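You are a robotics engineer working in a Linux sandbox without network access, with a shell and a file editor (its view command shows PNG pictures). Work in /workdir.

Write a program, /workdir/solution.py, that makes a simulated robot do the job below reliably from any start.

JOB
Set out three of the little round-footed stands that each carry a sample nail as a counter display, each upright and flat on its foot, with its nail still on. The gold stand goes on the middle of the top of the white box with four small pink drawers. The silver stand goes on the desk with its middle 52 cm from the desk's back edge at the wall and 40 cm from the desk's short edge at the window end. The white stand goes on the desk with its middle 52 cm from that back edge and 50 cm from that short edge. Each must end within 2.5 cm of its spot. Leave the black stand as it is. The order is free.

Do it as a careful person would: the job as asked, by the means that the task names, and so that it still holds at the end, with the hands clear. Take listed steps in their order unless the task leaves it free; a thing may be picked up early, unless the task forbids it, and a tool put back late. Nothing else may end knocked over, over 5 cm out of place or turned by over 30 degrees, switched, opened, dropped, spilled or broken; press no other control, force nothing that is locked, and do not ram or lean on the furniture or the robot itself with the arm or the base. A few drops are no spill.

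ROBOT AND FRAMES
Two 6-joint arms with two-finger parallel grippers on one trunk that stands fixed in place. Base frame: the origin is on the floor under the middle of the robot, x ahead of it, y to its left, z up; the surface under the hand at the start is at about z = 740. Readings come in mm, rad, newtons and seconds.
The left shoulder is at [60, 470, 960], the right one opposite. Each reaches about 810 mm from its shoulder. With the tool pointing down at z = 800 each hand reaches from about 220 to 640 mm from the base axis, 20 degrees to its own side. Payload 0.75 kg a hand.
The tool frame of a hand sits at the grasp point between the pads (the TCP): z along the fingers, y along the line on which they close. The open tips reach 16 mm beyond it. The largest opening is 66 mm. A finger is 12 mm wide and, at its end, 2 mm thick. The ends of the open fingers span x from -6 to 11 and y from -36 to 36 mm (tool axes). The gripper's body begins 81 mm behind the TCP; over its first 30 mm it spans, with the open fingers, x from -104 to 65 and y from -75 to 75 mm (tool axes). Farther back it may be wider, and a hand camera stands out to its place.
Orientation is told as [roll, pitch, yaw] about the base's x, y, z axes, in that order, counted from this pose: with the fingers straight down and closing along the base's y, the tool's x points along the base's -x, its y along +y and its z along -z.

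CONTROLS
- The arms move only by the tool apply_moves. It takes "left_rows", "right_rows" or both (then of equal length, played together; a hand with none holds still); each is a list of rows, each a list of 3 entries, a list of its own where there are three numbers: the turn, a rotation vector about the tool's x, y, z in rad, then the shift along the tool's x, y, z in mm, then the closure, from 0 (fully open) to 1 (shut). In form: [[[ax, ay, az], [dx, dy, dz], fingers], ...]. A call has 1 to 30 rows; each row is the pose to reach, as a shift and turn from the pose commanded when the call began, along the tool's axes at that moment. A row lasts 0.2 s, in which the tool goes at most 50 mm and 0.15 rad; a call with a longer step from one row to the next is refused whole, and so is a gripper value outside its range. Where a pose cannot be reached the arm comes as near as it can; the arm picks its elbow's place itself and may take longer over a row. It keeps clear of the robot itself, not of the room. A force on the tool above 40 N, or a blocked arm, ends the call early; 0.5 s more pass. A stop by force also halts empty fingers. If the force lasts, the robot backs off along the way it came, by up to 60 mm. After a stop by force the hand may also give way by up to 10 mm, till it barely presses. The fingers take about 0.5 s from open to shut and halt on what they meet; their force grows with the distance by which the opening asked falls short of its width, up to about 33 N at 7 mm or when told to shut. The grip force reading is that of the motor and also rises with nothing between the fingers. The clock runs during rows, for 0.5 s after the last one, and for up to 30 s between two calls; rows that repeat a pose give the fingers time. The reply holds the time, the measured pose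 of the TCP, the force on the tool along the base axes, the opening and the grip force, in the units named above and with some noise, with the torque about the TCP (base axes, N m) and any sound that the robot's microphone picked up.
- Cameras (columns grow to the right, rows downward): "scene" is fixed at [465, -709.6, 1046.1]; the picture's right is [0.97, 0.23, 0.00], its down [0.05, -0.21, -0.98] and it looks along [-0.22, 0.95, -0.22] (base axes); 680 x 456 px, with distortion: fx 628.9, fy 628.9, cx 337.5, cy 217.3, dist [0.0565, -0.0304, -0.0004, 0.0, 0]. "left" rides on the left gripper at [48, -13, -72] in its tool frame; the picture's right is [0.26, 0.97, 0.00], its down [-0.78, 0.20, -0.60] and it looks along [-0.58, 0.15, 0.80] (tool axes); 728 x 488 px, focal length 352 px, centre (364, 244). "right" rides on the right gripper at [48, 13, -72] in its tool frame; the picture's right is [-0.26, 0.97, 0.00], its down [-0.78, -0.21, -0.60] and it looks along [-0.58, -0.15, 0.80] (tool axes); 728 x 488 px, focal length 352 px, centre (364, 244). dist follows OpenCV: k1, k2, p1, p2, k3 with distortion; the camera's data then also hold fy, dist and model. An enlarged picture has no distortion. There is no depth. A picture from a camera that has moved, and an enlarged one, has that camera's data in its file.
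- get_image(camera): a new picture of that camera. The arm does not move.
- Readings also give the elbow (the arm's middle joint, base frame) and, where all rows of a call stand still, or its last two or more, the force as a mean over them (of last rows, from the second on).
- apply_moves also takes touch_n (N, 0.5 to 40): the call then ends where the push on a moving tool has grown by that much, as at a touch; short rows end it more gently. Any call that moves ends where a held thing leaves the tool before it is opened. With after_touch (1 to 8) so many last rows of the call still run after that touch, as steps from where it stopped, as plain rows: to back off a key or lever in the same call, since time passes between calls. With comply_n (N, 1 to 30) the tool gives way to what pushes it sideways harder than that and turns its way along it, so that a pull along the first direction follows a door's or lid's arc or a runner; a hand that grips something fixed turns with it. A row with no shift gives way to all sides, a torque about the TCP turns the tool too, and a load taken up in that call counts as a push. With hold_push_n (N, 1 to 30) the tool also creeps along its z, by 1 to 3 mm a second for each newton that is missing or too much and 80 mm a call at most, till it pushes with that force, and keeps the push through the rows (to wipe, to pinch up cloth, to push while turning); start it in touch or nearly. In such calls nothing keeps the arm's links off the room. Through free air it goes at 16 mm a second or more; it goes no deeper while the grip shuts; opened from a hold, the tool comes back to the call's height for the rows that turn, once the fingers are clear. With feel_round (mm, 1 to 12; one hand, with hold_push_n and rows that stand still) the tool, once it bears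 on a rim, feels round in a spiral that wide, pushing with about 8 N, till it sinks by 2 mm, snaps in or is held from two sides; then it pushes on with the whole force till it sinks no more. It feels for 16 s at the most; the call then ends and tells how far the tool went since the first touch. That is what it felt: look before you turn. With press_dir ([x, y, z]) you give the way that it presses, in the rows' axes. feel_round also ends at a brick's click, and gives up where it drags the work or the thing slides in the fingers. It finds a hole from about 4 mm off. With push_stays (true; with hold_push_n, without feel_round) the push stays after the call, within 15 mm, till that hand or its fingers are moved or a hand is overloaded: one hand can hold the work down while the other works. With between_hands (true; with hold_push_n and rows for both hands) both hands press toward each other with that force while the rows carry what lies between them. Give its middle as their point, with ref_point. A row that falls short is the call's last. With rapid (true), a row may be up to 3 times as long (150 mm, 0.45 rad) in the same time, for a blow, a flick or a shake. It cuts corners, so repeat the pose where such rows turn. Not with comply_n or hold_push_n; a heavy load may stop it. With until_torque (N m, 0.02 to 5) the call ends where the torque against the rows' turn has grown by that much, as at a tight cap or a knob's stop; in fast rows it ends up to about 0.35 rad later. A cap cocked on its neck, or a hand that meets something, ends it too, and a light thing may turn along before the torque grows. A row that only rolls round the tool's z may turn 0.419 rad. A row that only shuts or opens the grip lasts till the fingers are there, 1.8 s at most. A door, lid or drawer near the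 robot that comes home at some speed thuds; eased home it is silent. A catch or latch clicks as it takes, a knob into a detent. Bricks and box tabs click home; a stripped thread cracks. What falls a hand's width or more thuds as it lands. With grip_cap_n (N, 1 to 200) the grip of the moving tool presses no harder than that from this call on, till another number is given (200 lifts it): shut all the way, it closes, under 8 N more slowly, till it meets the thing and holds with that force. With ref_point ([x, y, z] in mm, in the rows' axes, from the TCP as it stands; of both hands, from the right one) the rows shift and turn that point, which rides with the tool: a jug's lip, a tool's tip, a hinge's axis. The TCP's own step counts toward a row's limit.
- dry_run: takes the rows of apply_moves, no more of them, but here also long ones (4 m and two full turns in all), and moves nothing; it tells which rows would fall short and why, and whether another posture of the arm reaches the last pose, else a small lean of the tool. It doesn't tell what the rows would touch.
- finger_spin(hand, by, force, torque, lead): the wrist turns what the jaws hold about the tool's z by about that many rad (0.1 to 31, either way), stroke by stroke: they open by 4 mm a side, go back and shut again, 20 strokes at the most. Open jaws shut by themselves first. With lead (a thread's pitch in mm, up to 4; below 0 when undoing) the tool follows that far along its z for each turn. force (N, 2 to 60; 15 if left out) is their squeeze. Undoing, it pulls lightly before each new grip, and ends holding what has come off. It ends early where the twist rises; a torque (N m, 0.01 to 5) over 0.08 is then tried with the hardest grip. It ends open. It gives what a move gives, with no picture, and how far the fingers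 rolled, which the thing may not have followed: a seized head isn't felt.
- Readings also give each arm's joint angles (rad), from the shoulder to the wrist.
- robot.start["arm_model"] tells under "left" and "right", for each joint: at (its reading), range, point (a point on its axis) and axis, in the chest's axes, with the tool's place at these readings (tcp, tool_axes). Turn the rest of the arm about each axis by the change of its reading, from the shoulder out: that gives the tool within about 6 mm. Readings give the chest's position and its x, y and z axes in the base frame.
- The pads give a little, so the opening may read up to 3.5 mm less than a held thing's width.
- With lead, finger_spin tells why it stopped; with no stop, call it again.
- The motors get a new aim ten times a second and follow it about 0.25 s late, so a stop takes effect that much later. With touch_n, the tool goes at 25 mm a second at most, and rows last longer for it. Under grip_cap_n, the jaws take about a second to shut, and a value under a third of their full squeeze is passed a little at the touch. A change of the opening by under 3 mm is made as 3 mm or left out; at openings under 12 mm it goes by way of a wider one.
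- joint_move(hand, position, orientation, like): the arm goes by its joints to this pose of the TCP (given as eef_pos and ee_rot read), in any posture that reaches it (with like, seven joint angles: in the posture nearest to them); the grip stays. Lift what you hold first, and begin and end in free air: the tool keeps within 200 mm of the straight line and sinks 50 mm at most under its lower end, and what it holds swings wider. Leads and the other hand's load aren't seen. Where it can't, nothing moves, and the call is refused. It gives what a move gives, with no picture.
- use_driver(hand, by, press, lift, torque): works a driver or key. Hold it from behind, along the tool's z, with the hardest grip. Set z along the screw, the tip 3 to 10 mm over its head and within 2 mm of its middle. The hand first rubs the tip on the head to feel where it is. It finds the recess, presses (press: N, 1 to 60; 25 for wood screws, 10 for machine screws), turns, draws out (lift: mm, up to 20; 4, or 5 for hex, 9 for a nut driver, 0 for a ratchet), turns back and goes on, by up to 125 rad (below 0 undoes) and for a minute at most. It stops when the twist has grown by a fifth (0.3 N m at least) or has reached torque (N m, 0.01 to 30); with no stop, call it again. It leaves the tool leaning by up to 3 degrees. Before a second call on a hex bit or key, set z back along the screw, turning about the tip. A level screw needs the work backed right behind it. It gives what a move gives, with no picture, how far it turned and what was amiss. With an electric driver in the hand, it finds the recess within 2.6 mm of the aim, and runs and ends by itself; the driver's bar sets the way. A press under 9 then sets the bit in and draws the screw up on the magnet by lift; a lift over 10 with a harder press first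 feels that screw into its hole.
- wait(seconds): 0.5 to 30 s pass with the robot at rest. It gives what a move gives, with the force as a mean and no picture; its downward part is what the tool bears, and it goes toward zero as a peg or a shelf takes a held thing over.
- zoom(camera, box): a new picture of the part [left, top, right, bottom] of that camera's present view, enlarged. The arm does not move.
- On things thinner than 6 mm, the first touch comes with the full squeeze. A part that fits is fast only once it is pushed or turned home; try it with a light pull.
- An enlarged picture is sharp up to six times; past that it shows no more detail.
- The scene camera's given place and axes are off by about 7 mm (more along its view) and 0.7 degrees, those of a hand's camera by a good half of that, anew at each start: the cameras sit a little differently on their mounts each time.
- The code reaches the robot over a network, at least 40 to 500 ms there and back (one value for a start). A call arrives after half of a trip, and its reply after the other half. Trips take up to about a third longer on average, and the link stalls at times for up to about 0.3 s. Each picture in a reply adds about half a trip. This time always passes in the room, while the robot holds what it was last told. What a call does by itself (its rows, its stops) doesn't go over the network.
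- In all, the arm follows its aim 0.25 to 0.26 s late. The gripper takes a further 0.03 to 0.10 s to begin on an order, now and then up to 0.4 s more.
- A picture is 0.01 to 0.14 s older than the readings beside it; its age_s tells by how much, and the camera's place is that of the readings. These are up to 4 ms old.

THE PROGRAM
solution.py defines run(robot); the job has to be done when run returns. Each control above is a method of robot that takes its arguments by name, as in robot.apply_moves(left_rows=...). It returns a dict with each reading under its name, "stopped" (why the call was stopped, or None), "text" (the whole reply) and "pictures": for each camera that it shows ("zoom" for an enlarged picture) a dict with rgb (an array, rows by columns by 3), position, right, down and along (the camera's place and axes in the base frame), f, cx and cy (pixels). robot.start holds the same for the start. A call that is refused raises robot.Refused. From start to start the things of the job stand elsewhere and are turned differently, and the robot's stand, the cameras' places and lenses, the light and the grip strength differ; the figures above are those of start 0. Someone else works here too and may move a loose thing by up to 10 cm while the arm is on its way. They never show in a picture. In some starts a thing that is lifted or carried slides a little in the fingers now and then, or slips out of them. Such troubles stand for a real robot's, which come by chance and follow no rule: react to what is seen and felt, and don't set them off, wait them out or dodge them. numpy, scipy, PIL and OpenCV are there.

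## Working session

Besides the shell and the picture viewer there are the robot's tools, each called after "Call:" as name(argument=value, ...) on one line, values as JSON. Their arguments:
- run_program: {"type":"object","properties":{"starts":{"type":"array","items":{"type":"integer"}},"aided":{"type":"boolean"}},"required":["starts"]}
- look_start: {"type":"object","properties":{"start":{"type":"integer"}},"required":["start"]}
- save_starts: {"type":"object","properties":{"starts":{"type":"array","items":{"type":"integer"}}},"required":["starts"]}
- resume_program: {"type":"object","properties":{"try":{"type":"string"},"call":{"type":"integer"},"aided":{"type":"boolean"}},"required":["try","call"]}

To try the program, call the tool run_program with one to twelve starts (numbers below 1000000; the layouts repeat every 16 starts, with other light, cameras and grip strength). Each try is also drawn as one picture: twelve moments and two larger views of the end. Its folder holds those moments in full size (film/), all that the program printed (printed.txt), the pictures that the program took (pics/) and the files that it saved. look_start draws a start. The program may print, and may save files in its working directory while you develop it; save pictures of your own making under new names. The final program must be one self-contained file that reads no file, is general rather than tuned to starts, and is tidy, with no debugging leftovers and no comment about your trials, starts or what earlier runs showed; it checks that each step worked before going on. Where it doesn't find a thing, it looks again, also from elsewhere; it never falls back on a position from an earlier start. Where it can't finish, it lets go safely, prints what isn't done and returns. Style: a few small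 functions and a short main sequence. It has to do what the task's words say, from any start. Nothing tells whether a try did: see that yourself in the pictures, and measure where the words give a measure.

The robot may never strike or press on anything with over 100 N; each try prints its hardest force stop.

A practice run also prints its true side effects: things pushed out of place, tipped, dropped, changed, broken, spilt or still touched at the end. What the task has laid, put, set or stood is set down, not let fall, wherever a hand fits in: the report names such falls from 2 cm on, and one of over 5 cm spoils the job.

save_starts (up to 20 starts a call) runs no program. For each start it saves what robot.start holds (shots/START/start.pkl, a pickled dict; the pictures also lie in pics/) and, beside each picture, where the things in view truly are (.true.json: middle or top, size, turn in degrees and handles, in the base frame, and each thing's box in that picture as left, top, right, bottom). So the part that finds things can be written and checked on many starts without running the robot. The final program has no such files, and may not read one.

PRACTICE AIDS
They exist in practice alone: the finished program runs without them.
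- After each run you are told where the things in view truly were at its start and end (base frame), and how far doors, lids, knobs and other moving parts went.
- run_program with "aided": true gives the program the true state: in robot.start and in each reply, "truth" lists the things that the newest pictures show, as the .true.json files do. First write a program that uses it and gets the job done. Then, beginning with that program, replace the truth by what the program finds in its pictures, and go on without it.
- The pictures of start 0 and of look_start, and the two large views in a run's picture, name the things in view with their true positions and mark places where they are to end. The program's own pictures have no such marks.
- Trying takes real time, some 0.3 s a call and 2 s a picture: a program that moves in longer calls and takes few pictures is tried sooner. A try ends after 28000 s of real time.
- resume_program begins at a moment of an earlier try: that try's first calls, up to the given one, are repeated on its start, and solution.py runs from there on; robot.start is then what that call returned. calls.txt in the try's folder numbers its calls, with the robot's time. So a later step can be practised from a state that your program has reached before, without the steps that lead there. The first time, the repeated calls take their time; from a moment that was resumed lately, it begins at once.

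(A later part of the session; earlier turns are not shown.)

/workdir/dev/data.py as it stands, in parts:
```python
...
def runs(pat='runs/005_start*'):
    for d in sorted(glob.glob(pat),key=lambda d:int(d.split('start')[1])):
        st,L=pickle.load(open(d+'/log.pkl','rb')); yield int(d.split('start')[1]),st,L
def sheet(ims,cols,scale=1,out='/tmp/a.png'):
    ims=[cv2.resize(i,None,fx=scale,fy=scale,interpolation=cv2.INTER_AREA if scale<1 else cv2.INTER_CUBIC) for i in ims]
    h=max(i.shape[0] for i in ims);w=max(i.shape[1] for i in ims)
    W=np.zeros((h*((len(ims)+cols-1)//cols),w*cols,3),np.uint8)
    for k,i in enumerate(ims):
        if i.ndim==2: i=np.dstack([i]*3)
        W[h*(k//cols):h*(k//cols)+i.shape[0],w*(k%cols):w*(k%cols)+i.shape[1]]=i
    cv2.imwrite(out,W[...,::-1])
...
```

View /tmp/a.png

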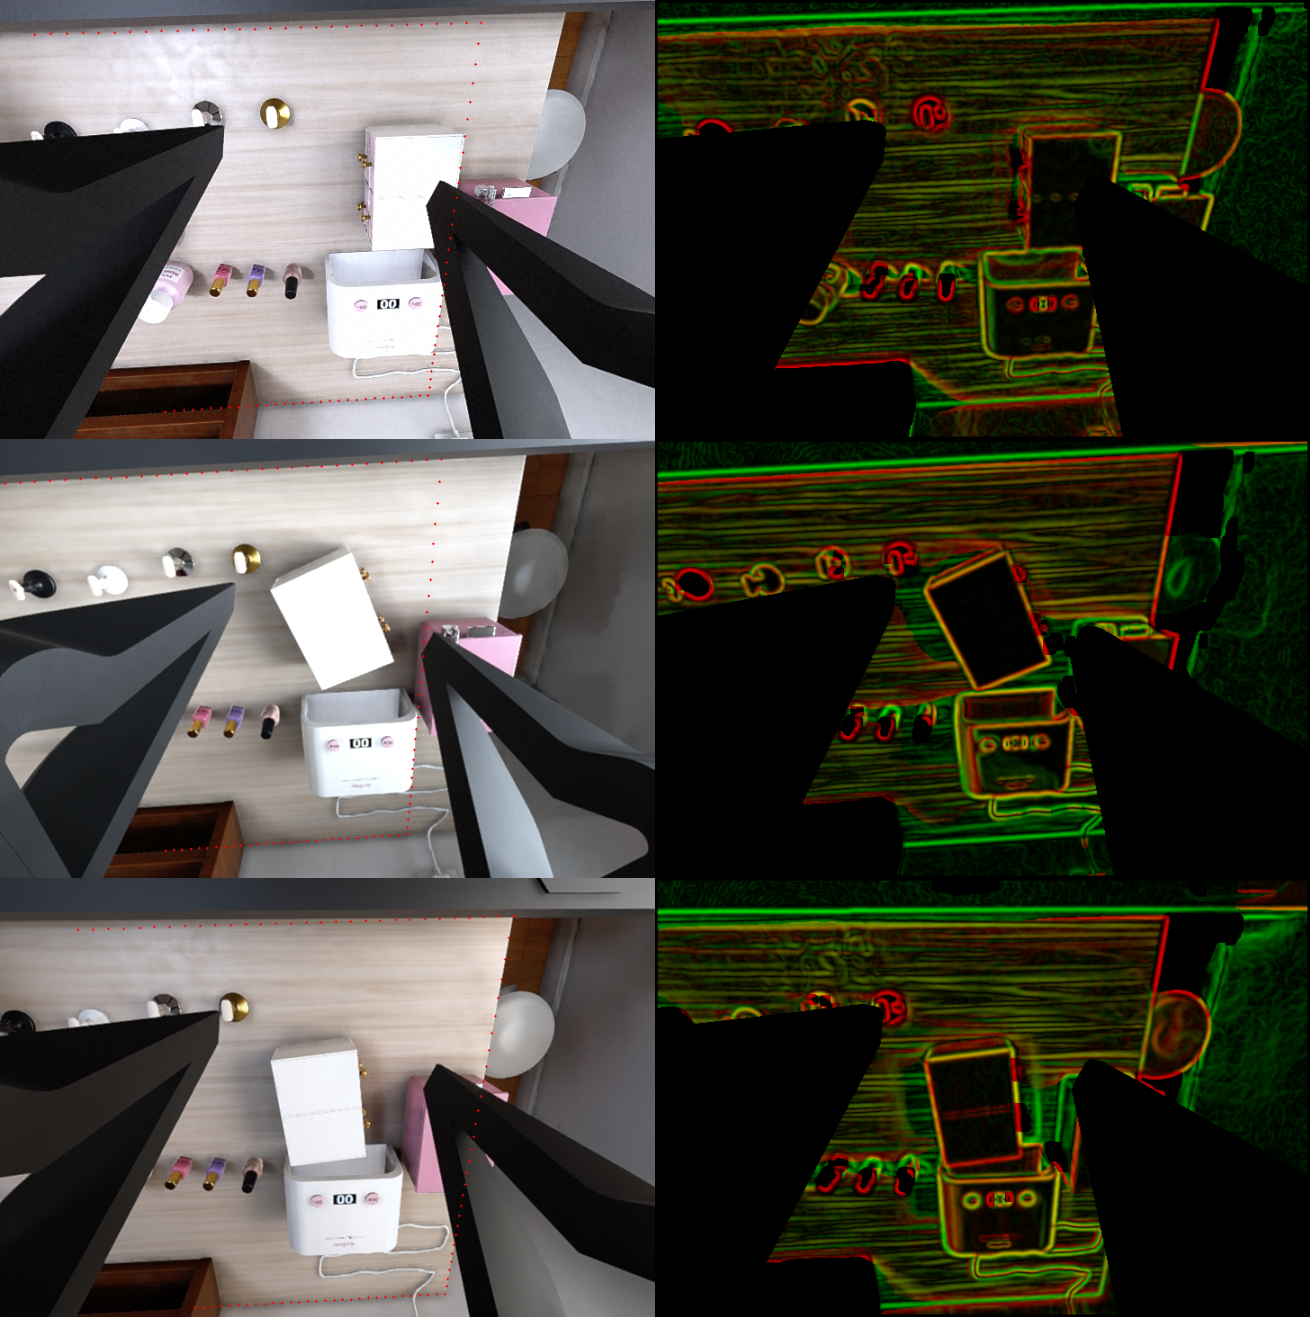

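```bash
cd /workdir && ls -la . dev runs shots | head -120 && cat dev/vis.py
```

```text
.:
total 44
drwxr-xr-x  7 agent agent 4096 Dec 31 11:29 .
drwxr-xr-x 22 root  root  4096 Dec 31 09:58 ..
drwxr-xr-x  2 agent agent 4096 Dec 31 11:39 dev
-rw-r--r--  1 agent agent  426 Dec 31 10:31 mont.py
drwxr-xr-x  2 agent agent 4096 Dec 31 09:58 pics
drwxr-xr-x 18 agent agent 4096 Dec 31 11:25 runs
drwxr-xr-x 22 agent agent 4096 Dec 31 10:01 shots
-rw-r--r--  1 agent agent 3294 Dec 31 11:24 solution.py
drwxr-xr-x  3 agent agent 4096 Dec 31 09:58 start0
-rw-r--r--  1 agent agent  652 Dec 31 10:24 tools_truth.py

dev:
total 56
drwxr-xr-x 2 agent agent 4096 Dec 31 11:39 .
drwxr-xr-x 7 agent agent 4096 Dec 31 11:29 ..
-rw-r--r-- 1 agent agent 2067 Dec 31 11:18 base.py
-rw-r--r-- 1 agent agent 1278 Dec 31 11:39 data.py
-rw-r--r-- 1 agent agent 2916 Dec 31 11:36 fing.py
-rw-r--r-- 1 agent agent 1875 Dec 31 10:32 m1.py
-rw-r--r-- 1 agent agent 2272 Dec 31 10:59 pnp.py
-rw-r--r-- 1 agent agent  539 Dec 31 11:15 pnp0.py
-rw-r--r-- 1 agent agent 1333 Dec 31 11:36 seat.pkl
-rw-r--r-- 1 agent agent  711 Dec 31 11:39 t_desk.py
-rw-r--r-- 1 agent agent  763 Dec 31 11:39 t_seat.py
-rw-r--r-- 1 agent agent 8438 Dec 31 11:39 vis.py

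runs:
total 72
drwxr-xr-x 18 agent agent 4096 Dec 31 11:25 .
drwxr-xr-x  7 agent agent 4096 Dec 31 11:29 ..
drwxr-xr-x  4 agent agent 4096 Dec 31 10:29 002_start0
drwxr-xr-x  4 agent agent 4096 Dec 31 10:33 003_start0
drwxr-xr-x  4 agent agent 4096 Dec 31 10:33 003_start2
drwxr-xr-x  4 agent agent 4096 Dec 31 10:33 003_start4
drwxr-xr-x  4 agent agent 4096 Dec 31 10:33 003_start5
drwxr-xr-x  4 agent agent 4096 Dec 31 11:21 004_start0
drwxr-xr-x  4 agent agent 4096 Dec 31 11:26 005_start1
drwxr-xr-x  4 agent agent 4096 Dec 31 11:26 005_start11
drwxr-xr-x  4 agent agent 4096 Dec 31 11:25 005_start14
drwxr-xr-x  4 agent agent 4096 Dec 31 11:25 005_start15
drwxr-xr-x  4 agent agent 4096 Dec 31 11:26 005_start2
drwxr-xr-x  4 agent agent 4096 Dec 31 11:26 005_start3
drwxr-xr-x  4 agent agent 4096 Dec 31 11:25 005_start5
drwxr-xr-x  4 agent agent 4096 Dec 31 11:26 005_start6
drwxr-xr-x  4 agent agent 4096 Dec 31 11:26 005_start7
drwxr-xr-x  4 agent agent 4096 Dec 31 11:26 005_start8

shots:
total 88
drwxr-xr-x 22 agent agent 4096 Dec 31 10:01 .
drwxr-xr-x  7 agent agent 4096 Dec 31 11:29 ..
drwxr-xr-x  3 agent agent 4096 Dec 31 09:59 0
drwxr-xr-x  3 agent agent 4096 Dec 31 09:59 1
drwxr-xr-x  3 agent agent 4096 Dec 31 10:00 10
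drwxr-xr-x  3 agent agent 4096 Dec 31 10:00 11
drwxr-xr-x  3 agent agent 4096 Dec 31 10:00 12
drwxr-xr-x  3 agent agent 4096 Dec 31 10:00 13
drwxr-xr-x  3 agent agent 4096 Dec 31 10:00 14
drwxr-xr-x  3 agent agent 4096 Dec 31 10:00 15
drwxr-xr-x  3 agent agent 4096 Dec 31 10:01 16
drwxr-xr-x  3 agent agent 4096 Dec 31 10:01 17
drwxr-xr-x  3 agent agent 4096 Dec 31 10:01 18
drwxr-xr-x  3 agent agent 4096 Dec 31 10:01 19
drwxr-xr-x  3 agent agent 4096 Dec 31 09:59 2
drwxr-xr-x  3 agent agent 4096 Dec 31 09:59 3
drwxr-xr-x  3 agent agent 4096 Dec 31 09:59 4
drwxr-xr-x  3 agent agent 4096 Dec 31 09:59 5
drwxr-xr-x  3 agent agent 4096 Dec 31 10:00 6
drwxr-xr-x  3 agent agent 4096 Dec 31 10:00 7
drwxr-xr-x  3 agent agent 4096 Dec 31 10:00 8
drwxr-xr-x  3 agent agent 4096 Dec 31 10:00 9
import cv2
import numpy as np
from scipy.spatial.transform import Rotation

DESK_Z = 740.0
BOX_SIZE = np.array([168.0, 102.0, 91.0])
FOOT_RADIUS = 22.0
UP = np.array([0.0, 0.0, 1.0])


def unit(v):
    return v / np.linalg.norm(v, axis=-1, keepdims=True)


def heading(angle):
    return np.stack([np.cos(angle), np.sin(angle), np.zeros_like(angle)], -1)


def grid(*axes):
    return np.stack(np.meshgrid(*axes, indexing="ij"), -1).reshape(-1, len(axes))


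def maximise(score, trials, rounds=30, size=200):
    """Breed the best of the trial parameter rows; return the best row and its score."""
    rng = np.random.default_rng(0)
    values = np.concatenate([score(part) for part in np.array_split(trials, len(trials) // 4000 + 1)])
    for _ in range(rounds):
        keep = np.argsort(-values)[:size // 4]
        a, b, c = trials[rng.choice(keep, (3, size))]
        fresh = a + rng.uniform(0.05, 0.8, (size, 1)) * (b - c)
        trials, values = np.vstack([trials[keep], fresh]), np.r_[values[keep], score(fresh)]
    return trials[values.argmax()], values.max()


def around(guess, spread, count=3000):
    return guess + np.random.default_rng(0).uniform(-1, 1, (count, len(spread))) * spread


def gradient(channel, blur):
    """Slope per pixel, as a complex number (column + 1j * row)."""
    rows, columns = np.gradient(cv2.GaussianBlur(channel, (0, 0), blur))
    return columns + 1j * rows


def local_peak(size, blur):
    return cv2.dilate(size, np.ones((2 * round(1.5 * blur) + 1,) * 2))


def sample(field, pixels):
    """Field values at complex pixel places; zero outside the picture."""
    if np.iscomplexobj(field):
        return sample(field.real, pixels) + 1j * sample(field.imag, pixels)
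    return cv2.remap(np.float32(field), np.float32(pixels.real), np.float32(pixels.imag), cv2.INTER_LINEAR)


class View:
    """A hand camera's picture, with its place and axes."""

    def __init__(self, picture):
        self.rgb = np.float32(picture["rgb"])
        self.f, self.centre = picture["f"], complex(picture["cx"] - 0.5, picture["cy"] - 0.5)
        self.pos = np.array(picture["position"], float)
        self.axes = np.array([picture["right"], picture["down"], picture["along"]], float)
        logs = np.log(self.rgb + 15)
        self.light, self.warmth = logs.mean(2), logs[..., 0] - logs[..., 2]
        self.free = np.pad(np.ones(np.subtract(self.light.shape, 6), np.float32), 3)

    def project(self, points):
        seen = (points - self.pos) @ self.axes.T
        return self.centre + self.f * (seen[..., 0] + 1j * seen[..., 1]) / np.maximum(seen[..., 2], 1)

    def hide(self, points):
        pixels = self.project(points)
        hull = cv2.convexHull(np.int32(np.c_[pixels.real, pixels.imag]))
        cv2.fillConvexPoly(self.free, hull, 0)
        cv2.polylines(self.free, [hull], True, 0, round(self.f / 25))

    def edges(self, blur):
        """Edge strength (0 to 1) whose phase is twice the direction across the edge."""
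        field = gradient(self.light, blur) ** 2 + (2.5 * gradient(self.warmth, blur)) ** 2
        return self.free * field / (local_peak(abs(field), blur) + (0.012 / blur) ** 2)

    def match(self, edges, points, tangents):
        """How well each outline point lies on an edge that runs along its tangent (-1 to 1)."""
        pixels = self.project(points)
        along = self.project(points + tangents) - pixels
        return -(sample(edges, pixels) * np.exp(-2j * np.angle(along))).real


def finger_edges(side, opening):
    """Corners of a finger's silhouette in the tool frame: root, tip, tip, root."""
    corners = np.array([[22.6, 24.8, -49], [7.1, 3.9, 16], [7.1, 0, 16], [-2.1, 0, 16], [-27.7, 6.8, -59]])
    return (corners + [0, opening / 2, 0]) * [1, side, 1]


def camera_seat(view, tcp, tool, opening):
    """How far the camera truly sits from its given place (tool axes), from the fingertips."""
    points, outward = [], []
    for side in (-1, 1):
        root, tip, inner, lower, lower_root = finger_edges(side, opening)
        for start, end, share, count in (tip, root, 0.4, 12), (inner, lower, 1, 6), (lower, lower_root, 0.4, 12):
            line = np.linspace(start, start + share * (end - start), count + 2)[1:-1] @ tool.T + tcp
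            pixels = view.project(line)
            normal = 1j * (pixels[-1] - pixels[0])
            inside = view.project(tool @ np.mean([tip, root, lower, lower_root], 0) + tcp) - pixels[0]
            points += list(line)
            outward += [-normal / abs(normal) * np.sign((inside / normal).real)] * count
    seat = np.zeros(3)
    for blur, spread in (5, 13), (1.5, 2):
        slope = gradient(view.light, blur)
        slope = slope / (local_peak(abs(slope), blur) + 0.2 / blur)

        def score(shifts):
            pixels = view.project(np.array(points) - (shifts @ tool.T)[:, None])
            return (sample(slope, pixels) * np.conj(outward)).real.mean(1)

        seat, fit = maximise(score, around(seat, [spread] * 3))
    return seat, fit


def desk_colour(view):
    """Typical light and warmth of the desk's wood in this view."""
    pixels = view.project(grid(np.arange(280, 600, 10), np.arange(-350, 350, 10), [DESK_Z]))[None]
    seen = sample(view.free, pixels) > 0.99
    return [np.median(sample(channel, pixels)[seen]) for channel in (view.light, view.warmth)]


def border_fields(view, blur):
    """Steps onto the desk: from something darker, and from something greyer."""
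    light, warmth = desk_colour(view)
    wood = np.float32(cv2.GaussianBlur(view.light, (0, 0), 1.5) > light - 0.25)
    smooth = cv2.GaussianBlur(view.warmth, (0, 0), 1.5)
    vivid = np.float32((smooth > warmth + 0.3) | (cv2.GaussianBlur(view.light, (0, 0), 1.5) < light - 1.1))
    brighter, warmer = gradient(np.exp(view.light - light), blur), gradient(view.warmth, blur)
    brighter *= local_peak(wood, blur) / (local_peak(abs(brighter), blur) + 0.06 / blur)
    warmer *= (1 - local_peak(vivid, 1.5 * blur)) / (local_peak(abs(warmer), blur) + 0.025 / blur)
    return view.free * brighter, view.free * warmer


def border_support(view, fields, points, inward):
    """Share of the line points that lie on a step onto the desk."""
    pixels = view.project(points)
    normal = 1j * np.gradient(pixels, axis=-1)
    normal *= np.sign(((view.project(points + inward) - pixels) * normal.conj()).real)
    return np.max([(sample(field, pixels) * np.exp(-1j * np.angle(normal))).real for field in fields], 0).mean(-1)


def find_border(view, fields, axis, inward, place, spread, skew, span):
    """Best straight desk border across this base axis; returns its ends and its support."""
    def lines(rows):
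        points = np.full((len(rows), 160, 3), DESK_Z)
        points[..., 1 - axis] = np.linspace(*span, 160)
        points[..., axis] = rows[:, :1] + rows[:, 1:] * np.linspace(-1, 1, 160)
        return points

    best, support = maximise(lambda rows: border_support(view, fields, lines(rows), inward * np.eye(3)[axis])
                             * (abs(rows - [place, 0]) <= [spread, skew]).all(1),
                             around([place, 0], [spread, skew]), rounds=15)
    return lines(best[None])[0, [0, -1]], support


def survey_desk(view):
    """Set the view's axes right by the desk's front, back and window-end edges; return where those lie."""
    places, spreads, skews = [220, 1100, 450], [170, 380, 250], [70, 130, 90]
    given = view.axes
    for blur in 3, 1.3:
        brighter, warmer = border_fields(view, blur)
        across, deep = (places[2] - 600, places[2]), (places[0], places[1])
        searches = ([brighter], 0, 1), ([warmer], 0, -1), ([brighter, warmer], 1, -1)
        ends, support = zip(*[find_border(view, *search, *limits) for search, *limits
                              in zip(searches, places, spreads, skews, (across, across, deep))])
        planes = np.array([unit(np.cross(*(pair - view.pos))) for pair in ends])
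        y = unit(np.cross(planes[0], planes[1]))
        x = unit(np.cross(y, planes[2]))
        x, y = x * np.sign(x[0]), y * np.sign(y[1])
        desk_axes = np.c_[x, y, np.cross(x, y)]
        view.axes, planes = view.axes @ desk_axes, planes @ desk_axes
        places = [view.pos[k] + n[2] * (view.pos[2] - DESK_Z) / n[k] for n, k in zip(planes, (0, 0, 1))]
        spreads = skews = [8, 20, 10]
    return np.array(places), np.array(support), Rotation.from_matrix(view.axes.T @ given).as_rotvec(degrees=True)
```

```bash
cd /workdir && cat dev/base.py && echo ------- && cat dev/data.py && echo ------- && cat solution.py | tail -80 && echo ------ && cat dev/t_desk.py && cat mont.py
```

```text
import pickle, numpy as np
from scipy.spatial.transform import Rotation as Rot
DOWN = np.diag([-1.,1.,-1.])
LOG=[]; OUT=open('log.txt','w')
def log(*a): print(*a,file=OUT,flush=True)
def attitude(yaw,lean): return Rot.from_euler('xyz',[0,-lean,yaw],degrees=True).as_matrix()@DOWN
class Arm:
    def __init__(s,robot,h):
        s.robot,s.h=robot,h; s.r=robot.start; s.g=0.
    @property
    def p(s): return np.array(s.r[s.h+'_eef_pos'],float)
    @property
    def R(s): return Rot.from_euler('xyz',s.r[s.h+'_ee_rot']).as_matrix()@DOWN
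    def step(s,p,R,step=35,**kw):
        d=s.R.T@(np.array(p)-s.p); w=Rot.from_matrix(s.R.T@R).as_rotvec()
        n=int(max(1,np.ceil(np.linalg.norm(d)/step),np.ceil(np.linalg.norm(w)/.12)))
        rows=[[list(w*k/n),list(d*k/n),s.g] for k in list(range(1,n+1))+[n,n]]
        s.r=s.robot.apply_moves(**{s.h+'_rows':rows},**kw)
        log('  ',s.h,np.round(p),'err',np.round(s.p-p,1),np.round(np.degrees(Rot.from_matrix(s.R@R.T).as_rotvec()),1),s.r.get(s.h+'_mean force'),s.r[s.h+'_opening'],s.r[s.h+'_grasp_force'],s.r['stopped'],[l for l in s.r['text'].split('\n') if not l.startswith(('left_','right_','chest','t:','left joints','right joints'))])
    def move(s,p,yaw=0,lean=0,g=None,tol=12,**kw):
        if g is not None: s.g=g
        log('move',p,yaw,lean)
        for i in range(5):
            s.step(p,attitude(yaw,lean),**kw)
            if np.linalg.norm(s.p-p)<tol: break
    def shot(s,tag,*a,**k):
        if a: s.move(*a,**k)
        r=s.robot.get_image(camera=s.h); LOG.append(dict(tag=tag,hand=s.h,pic=r['pictures'][s.h],truth=r.get('truth'),read={k:v for k,v in s.r.items() if k not in('pictures','truth')}))
def truth(r,n): return [t for t in r['truth'] if n in t['name']]
def spy(robot,P,w=70):
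    c=robot.start['pictures']['scene']; d=np.array(P)-c['position']
    u,v=c['cx']+c['f']*(d@c['right'])/(d@c['along']), c['cy']+c['f']*(d@c['down'])/(d@c['along'])
    u=np.clip(u,w,680-w); v=np.clip(v,w*.67,456-w*.67)
    return robot.zoom(camera='scene',box=[int(u-w),int(v-w*.67),int(u+w),int(v+w*.67)])
-------
import pickle,glob,numpy as np,cv2
def runs(pat='runs/005_start*'):
    for d in sorted(glob.glob(pat),key=lambda d:int(d.split('start')[1])):
        st,L=pickle.load(open(d+'/log.pkl','rb')); yield int(d.split('start')[1]),st,L
def sheet(ims,cols,scale=1,out='/tmp/a.png'):
    ims=[cv2.resize(i,None,fx=scale,fy=scale,interpolation=cv2.INTER_AREA if scale<1 else cv2.INTER_CUBIC) for i in ims]
    h=max(i.shape[0] for i in ims);w=max(i.shape[1] for i in ims)
    W=np.zeros((h*((len(ims)+cols-1)//cols),w*cols,3),np.uint8)
    for k,i in enumerate(ims):
        if i.ndim==2: i=np.dstack([i]*3)
        W[h*(k//cols):h*(k//cols)+i.shape[0],w*(k%cols):w*(k%cols)+i.shape[1]]=i
    cv2.imwrite(out,W[...,::-1])
from scipy.spatial.transform import Rotation as Rot
def toolpose(e):
    h=e['hand']; r=e['read']; return np.array(r[h+'_eef_pos'],float),Rot.from_euler('xyz',r[h+'_ee_rot']).as_matrix()@np.diag([-1.,1,-1]),r[h+'_opening']
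def mkview(V,e,seat):
    v=V.View(e['pic']); p,R,o=toolpose(e); v.pos+=R@seat; v.tcp=p
    for sd in(-1,1): v.hide(np.vstack([V.finger_edges(sd,o),[-10,sd*(o/2+40),-75]])@R.T+p)
    return v
def dots(im,px,col=(255,0,0),r=1):
    for z in np.ravel(px):
        if abs(z)<3000: cv2.circle(im,(int(round(z.real)),int(round(z.imag))),r,col,-1)
-------
import pickle, numpy as np
from scipy.spatial.transform import Rotation as Rot
DOWN = np.diag([-1.,1.,-1.])
LOG=[]; OUT=open('log.txt','w')
def log(*a): print(*a,file=OUT,flush=True)
def attitude(yaw,lean): return Rot.from_euler('xyz',[0,-lean,yaw],degrees=True).as_matrix()@DOWN
class Arm:
    def __init__(s,robot,h):
        s.robot,s.h=robot,h; s.r=robot.start; s.g=0.
    @property
    def p(s): return np.array(s.r[s.h+'_eef_pos'],float)
    @property
    def R(s): return Rot.from_euler('xyz',s.r[s.h+'_ee_rot']).as_matrix()@DOWN
    def step(s,p,R,step=35,**kw):
        d=s.R.T@(np.array(p)-s.p); w=Rot.from_matrix(s.R.T@R).as_rotvec()
        n=int(max(1,np.ceil(np.linalg.norm(d)/step),np.ceil(np.linalg.norm(w)/.12)))
        rows=[[list(w*k/n),list(d*k/n),s.g] for k in list(range(1,n+1))+[n,n]]
        s.r=s.robot.apply_moves(**{s.h+'_rows':rows},**kw)
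        log('  ',s.h,np.round(p),'err',np.round(s.p-p,1),np.round(np.degrees(Rot.from_matrix(s.R@R.T).as_rotvec()),1),s.r.get(s.h+'_mean force'),s.r[s.h+'_opening'],s.r[s.h+'_grasp_force'],s.r['stopped'],[l for l in s.r['text'].split('\n') if not l.startswith(('left_','right_','chest','t:','left joints','right joints'))])
    def move(s,p,yaw=0,lean=0,g=None,tol=12,**kw):
        if g is not None: s.g=g
        log('move',p,yaw,lean)
        for i in range(5):
            s.step(p,attitude(yaw,lean),**kw)
            if np.linalg.norm(s.p-p)<tol: break
    def shot(s,tag,*a,**k):
        if a: s.move(*a,**k)
        r=s.robot.get_image(camera=s.h); LOG.append(dict(tag=tag,hand=s.h,pic=r['pictures'][s.h],truth=r.get('truth'),read={k:v for k,v in s.r.items() if k not in('pictures','truth')}))
def truth(r,n): return [t for t in r['truth'] if n in t['name']]
def spy(robot,P,w=70):
    c=robot.start['pictures']['scene']; d=np.array(P)-c['position']
    u,v=c['cx']+c['f']*(d@c['right'])/(d@c['along']), c['cy']+c['f']*(d@c['down'])/(d@c['along'])
    u=np.clip(u,w,680-w); v=np.clip(v,w*.67,456-w*.67)
    return robot.zoom(camera='scene',box=[int(u-w),int(v-w*.67),int(u+w),int(v+w*.67)])
def run(robot):
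    rng=np.random.default_rng(int(robot.start['left_eef_pos'][0]*10))
    L=Arm(robot,'left'); R=Arm(robot,'right')
    K={}
    def know():
        for t in LOG[-1]['truth']: K[t['name']]=t
        LOG[-1]['known']=dict(K)
    def shot(A,*a,**k): A.shot(*a,**k); know()
    def stand(A,name):
        P=lambda: np.array(K[name+' practice stand']['centre'][:2]+[740.])
        lean=float(rng.choice([0,15,25,32])); yaw=float(rng.uniform(-12,12))
        back=-attitude(yaw,lean)[:,2]
        shot(A,'top '+name,P()+[15,0,150],yaw,0,g=0)
        shot(A,'far '+name,P()+[0,0,33]+back*100,yaw,lean,tol=6)
        shot(A,'near '+name,P()+[0,0,33]+back*35,yaw,lean,tol=4,g=.2,step=15)
        shot(A,'at '+name,P()+[0,0,38],yaw,lean,tol=3,step=10)
        A.move(P()+[0,0,180],0,0,g=0,step=25)
    R.move((300,-380,1030))
    shot(L,'sA',(270,150,1160),-15,-12)
    shot(L,'sB',(280,90,1130),0,-10)
    shot(L,'sC',(300,220,1170),-20,-14)
    B=np.array(K['nail art organiser']['centre'])
    shot(L,'box',(B[0]-10,B[1],1030),-15,0)
    stand(L,'gold')
    L.move((250,400,1050))
    shot(R,'sR',(270,-150,1160),30,-10)
    stand(R,'silver'); stand(R,'white')
    pickle.dump((robot.start,LOG),open('log.pkl','wb'))
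------
import sys; sys.path.insert(0,'dev')
from data import *
import vis as V,time
S=pickle.load(open('dev/seat.pkl','rb')); ims=[]
for s,st,L in runs():
    for e in L[:3]:
        g=np.array(e['known']['gold practice stand']['centre']); true=np.array([g[0]-130,g[0]+660,g[1]+410])
        v=mkview(V,e,S[s,'left']); t=time.time(); pl,sup,rot=V.survey_desk(v)
        print(s,e['tag'],np.round(pl-true,1),'depth',round(pl[1]-pl[0]-790,1),np.round(sup,2),np.round(rot,1),round(time.time()-t,1))
        im=e['pic']['rgb'].copy()
        dots(im,v.project(V.grid(pl[:2],np.linspace(pl[2]-600,pl[2],30),[740]))); dots(im,v.project(V.grid(np.linspace(pl[0],pl[1],30),pl[2:],[740]))); ims.append(im)
sheet(ims[::3],3,.7)
import sys
from PIL import Image
out,cols,scale=sys.argv[1],int(sys.argv[2]),float(sys.argv[3])
ims=[Image.open(f).convert('RGB') for f in sys.argv[4:]]
w=int(max(i.width for i in ims)*scale);h=int(max(i.height for i in ims)*scale)
W=Image.new('RGB',(w*cols,h*((len(ims)+cols-1)//cols)))
for k,i in enumerate(ims): W.paste(i.resize((int(i.width*scale),int(i.height*scale)),Image.LANCZOS),(w*(k%cols),h*(k//cols)))
W.save(out)
```

```bash
cd /workdir && sed -i 's/g\[0\]-130/g[0]-160/; s/-790/-820/' dev/t_desk.py && python3 - <<'E'
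import sys; sys.path.insert(0,'dev')
from data import *
ims=[]
for s,st,L in runs():
    if s in (1,2,5,11):
        for e in L:
            if e['tag'] in('sA','sB','box'): ims.append(e['pic']['rgb'])
sheet(ims,3,.8)
E
```

```text
(no output)
```

View /tmp/a.png

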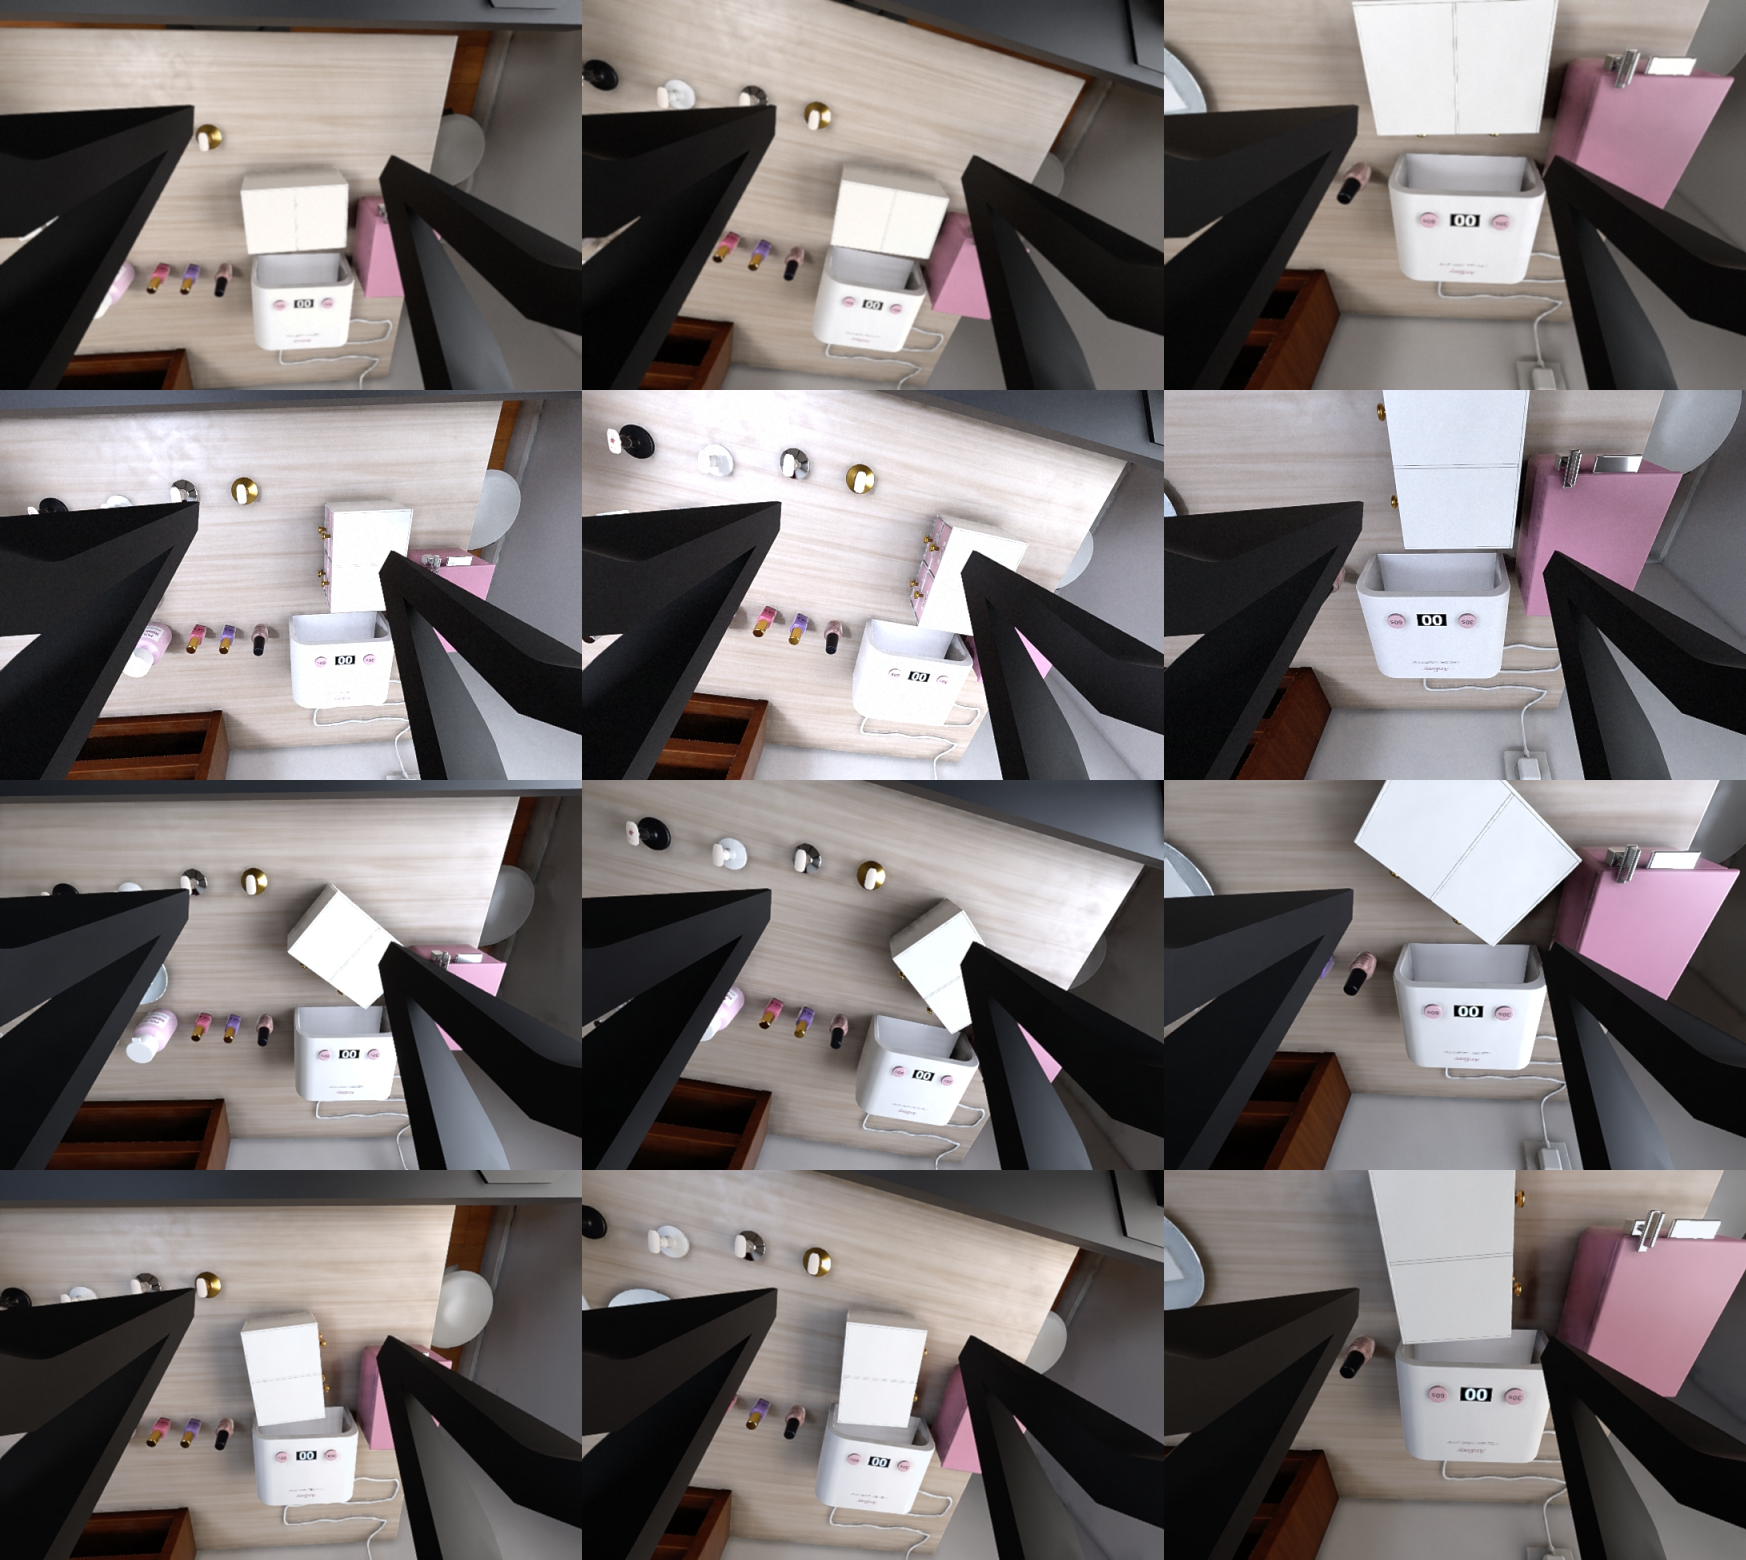

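View /workdir/start0/pics/000_scene.png

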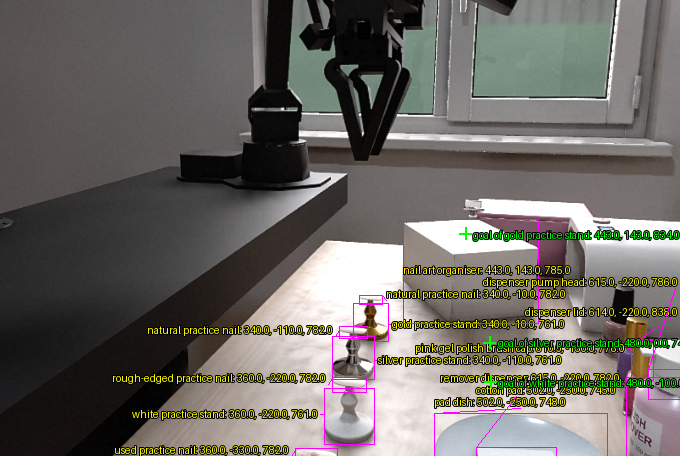

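```bash
cd /workdir && python3 - <<'E'
import sys; sys.path.insert(0,'dev')
from data import *
ims=[]
for s,st,L in runs():
    if s in (2,11):
        for e in L:
            if ' ' in e['tag']: ims.append(e['pic']['rgb'][:330,150:580])
sheet(ims,4,.85)
E
```

```text
(no output)
```

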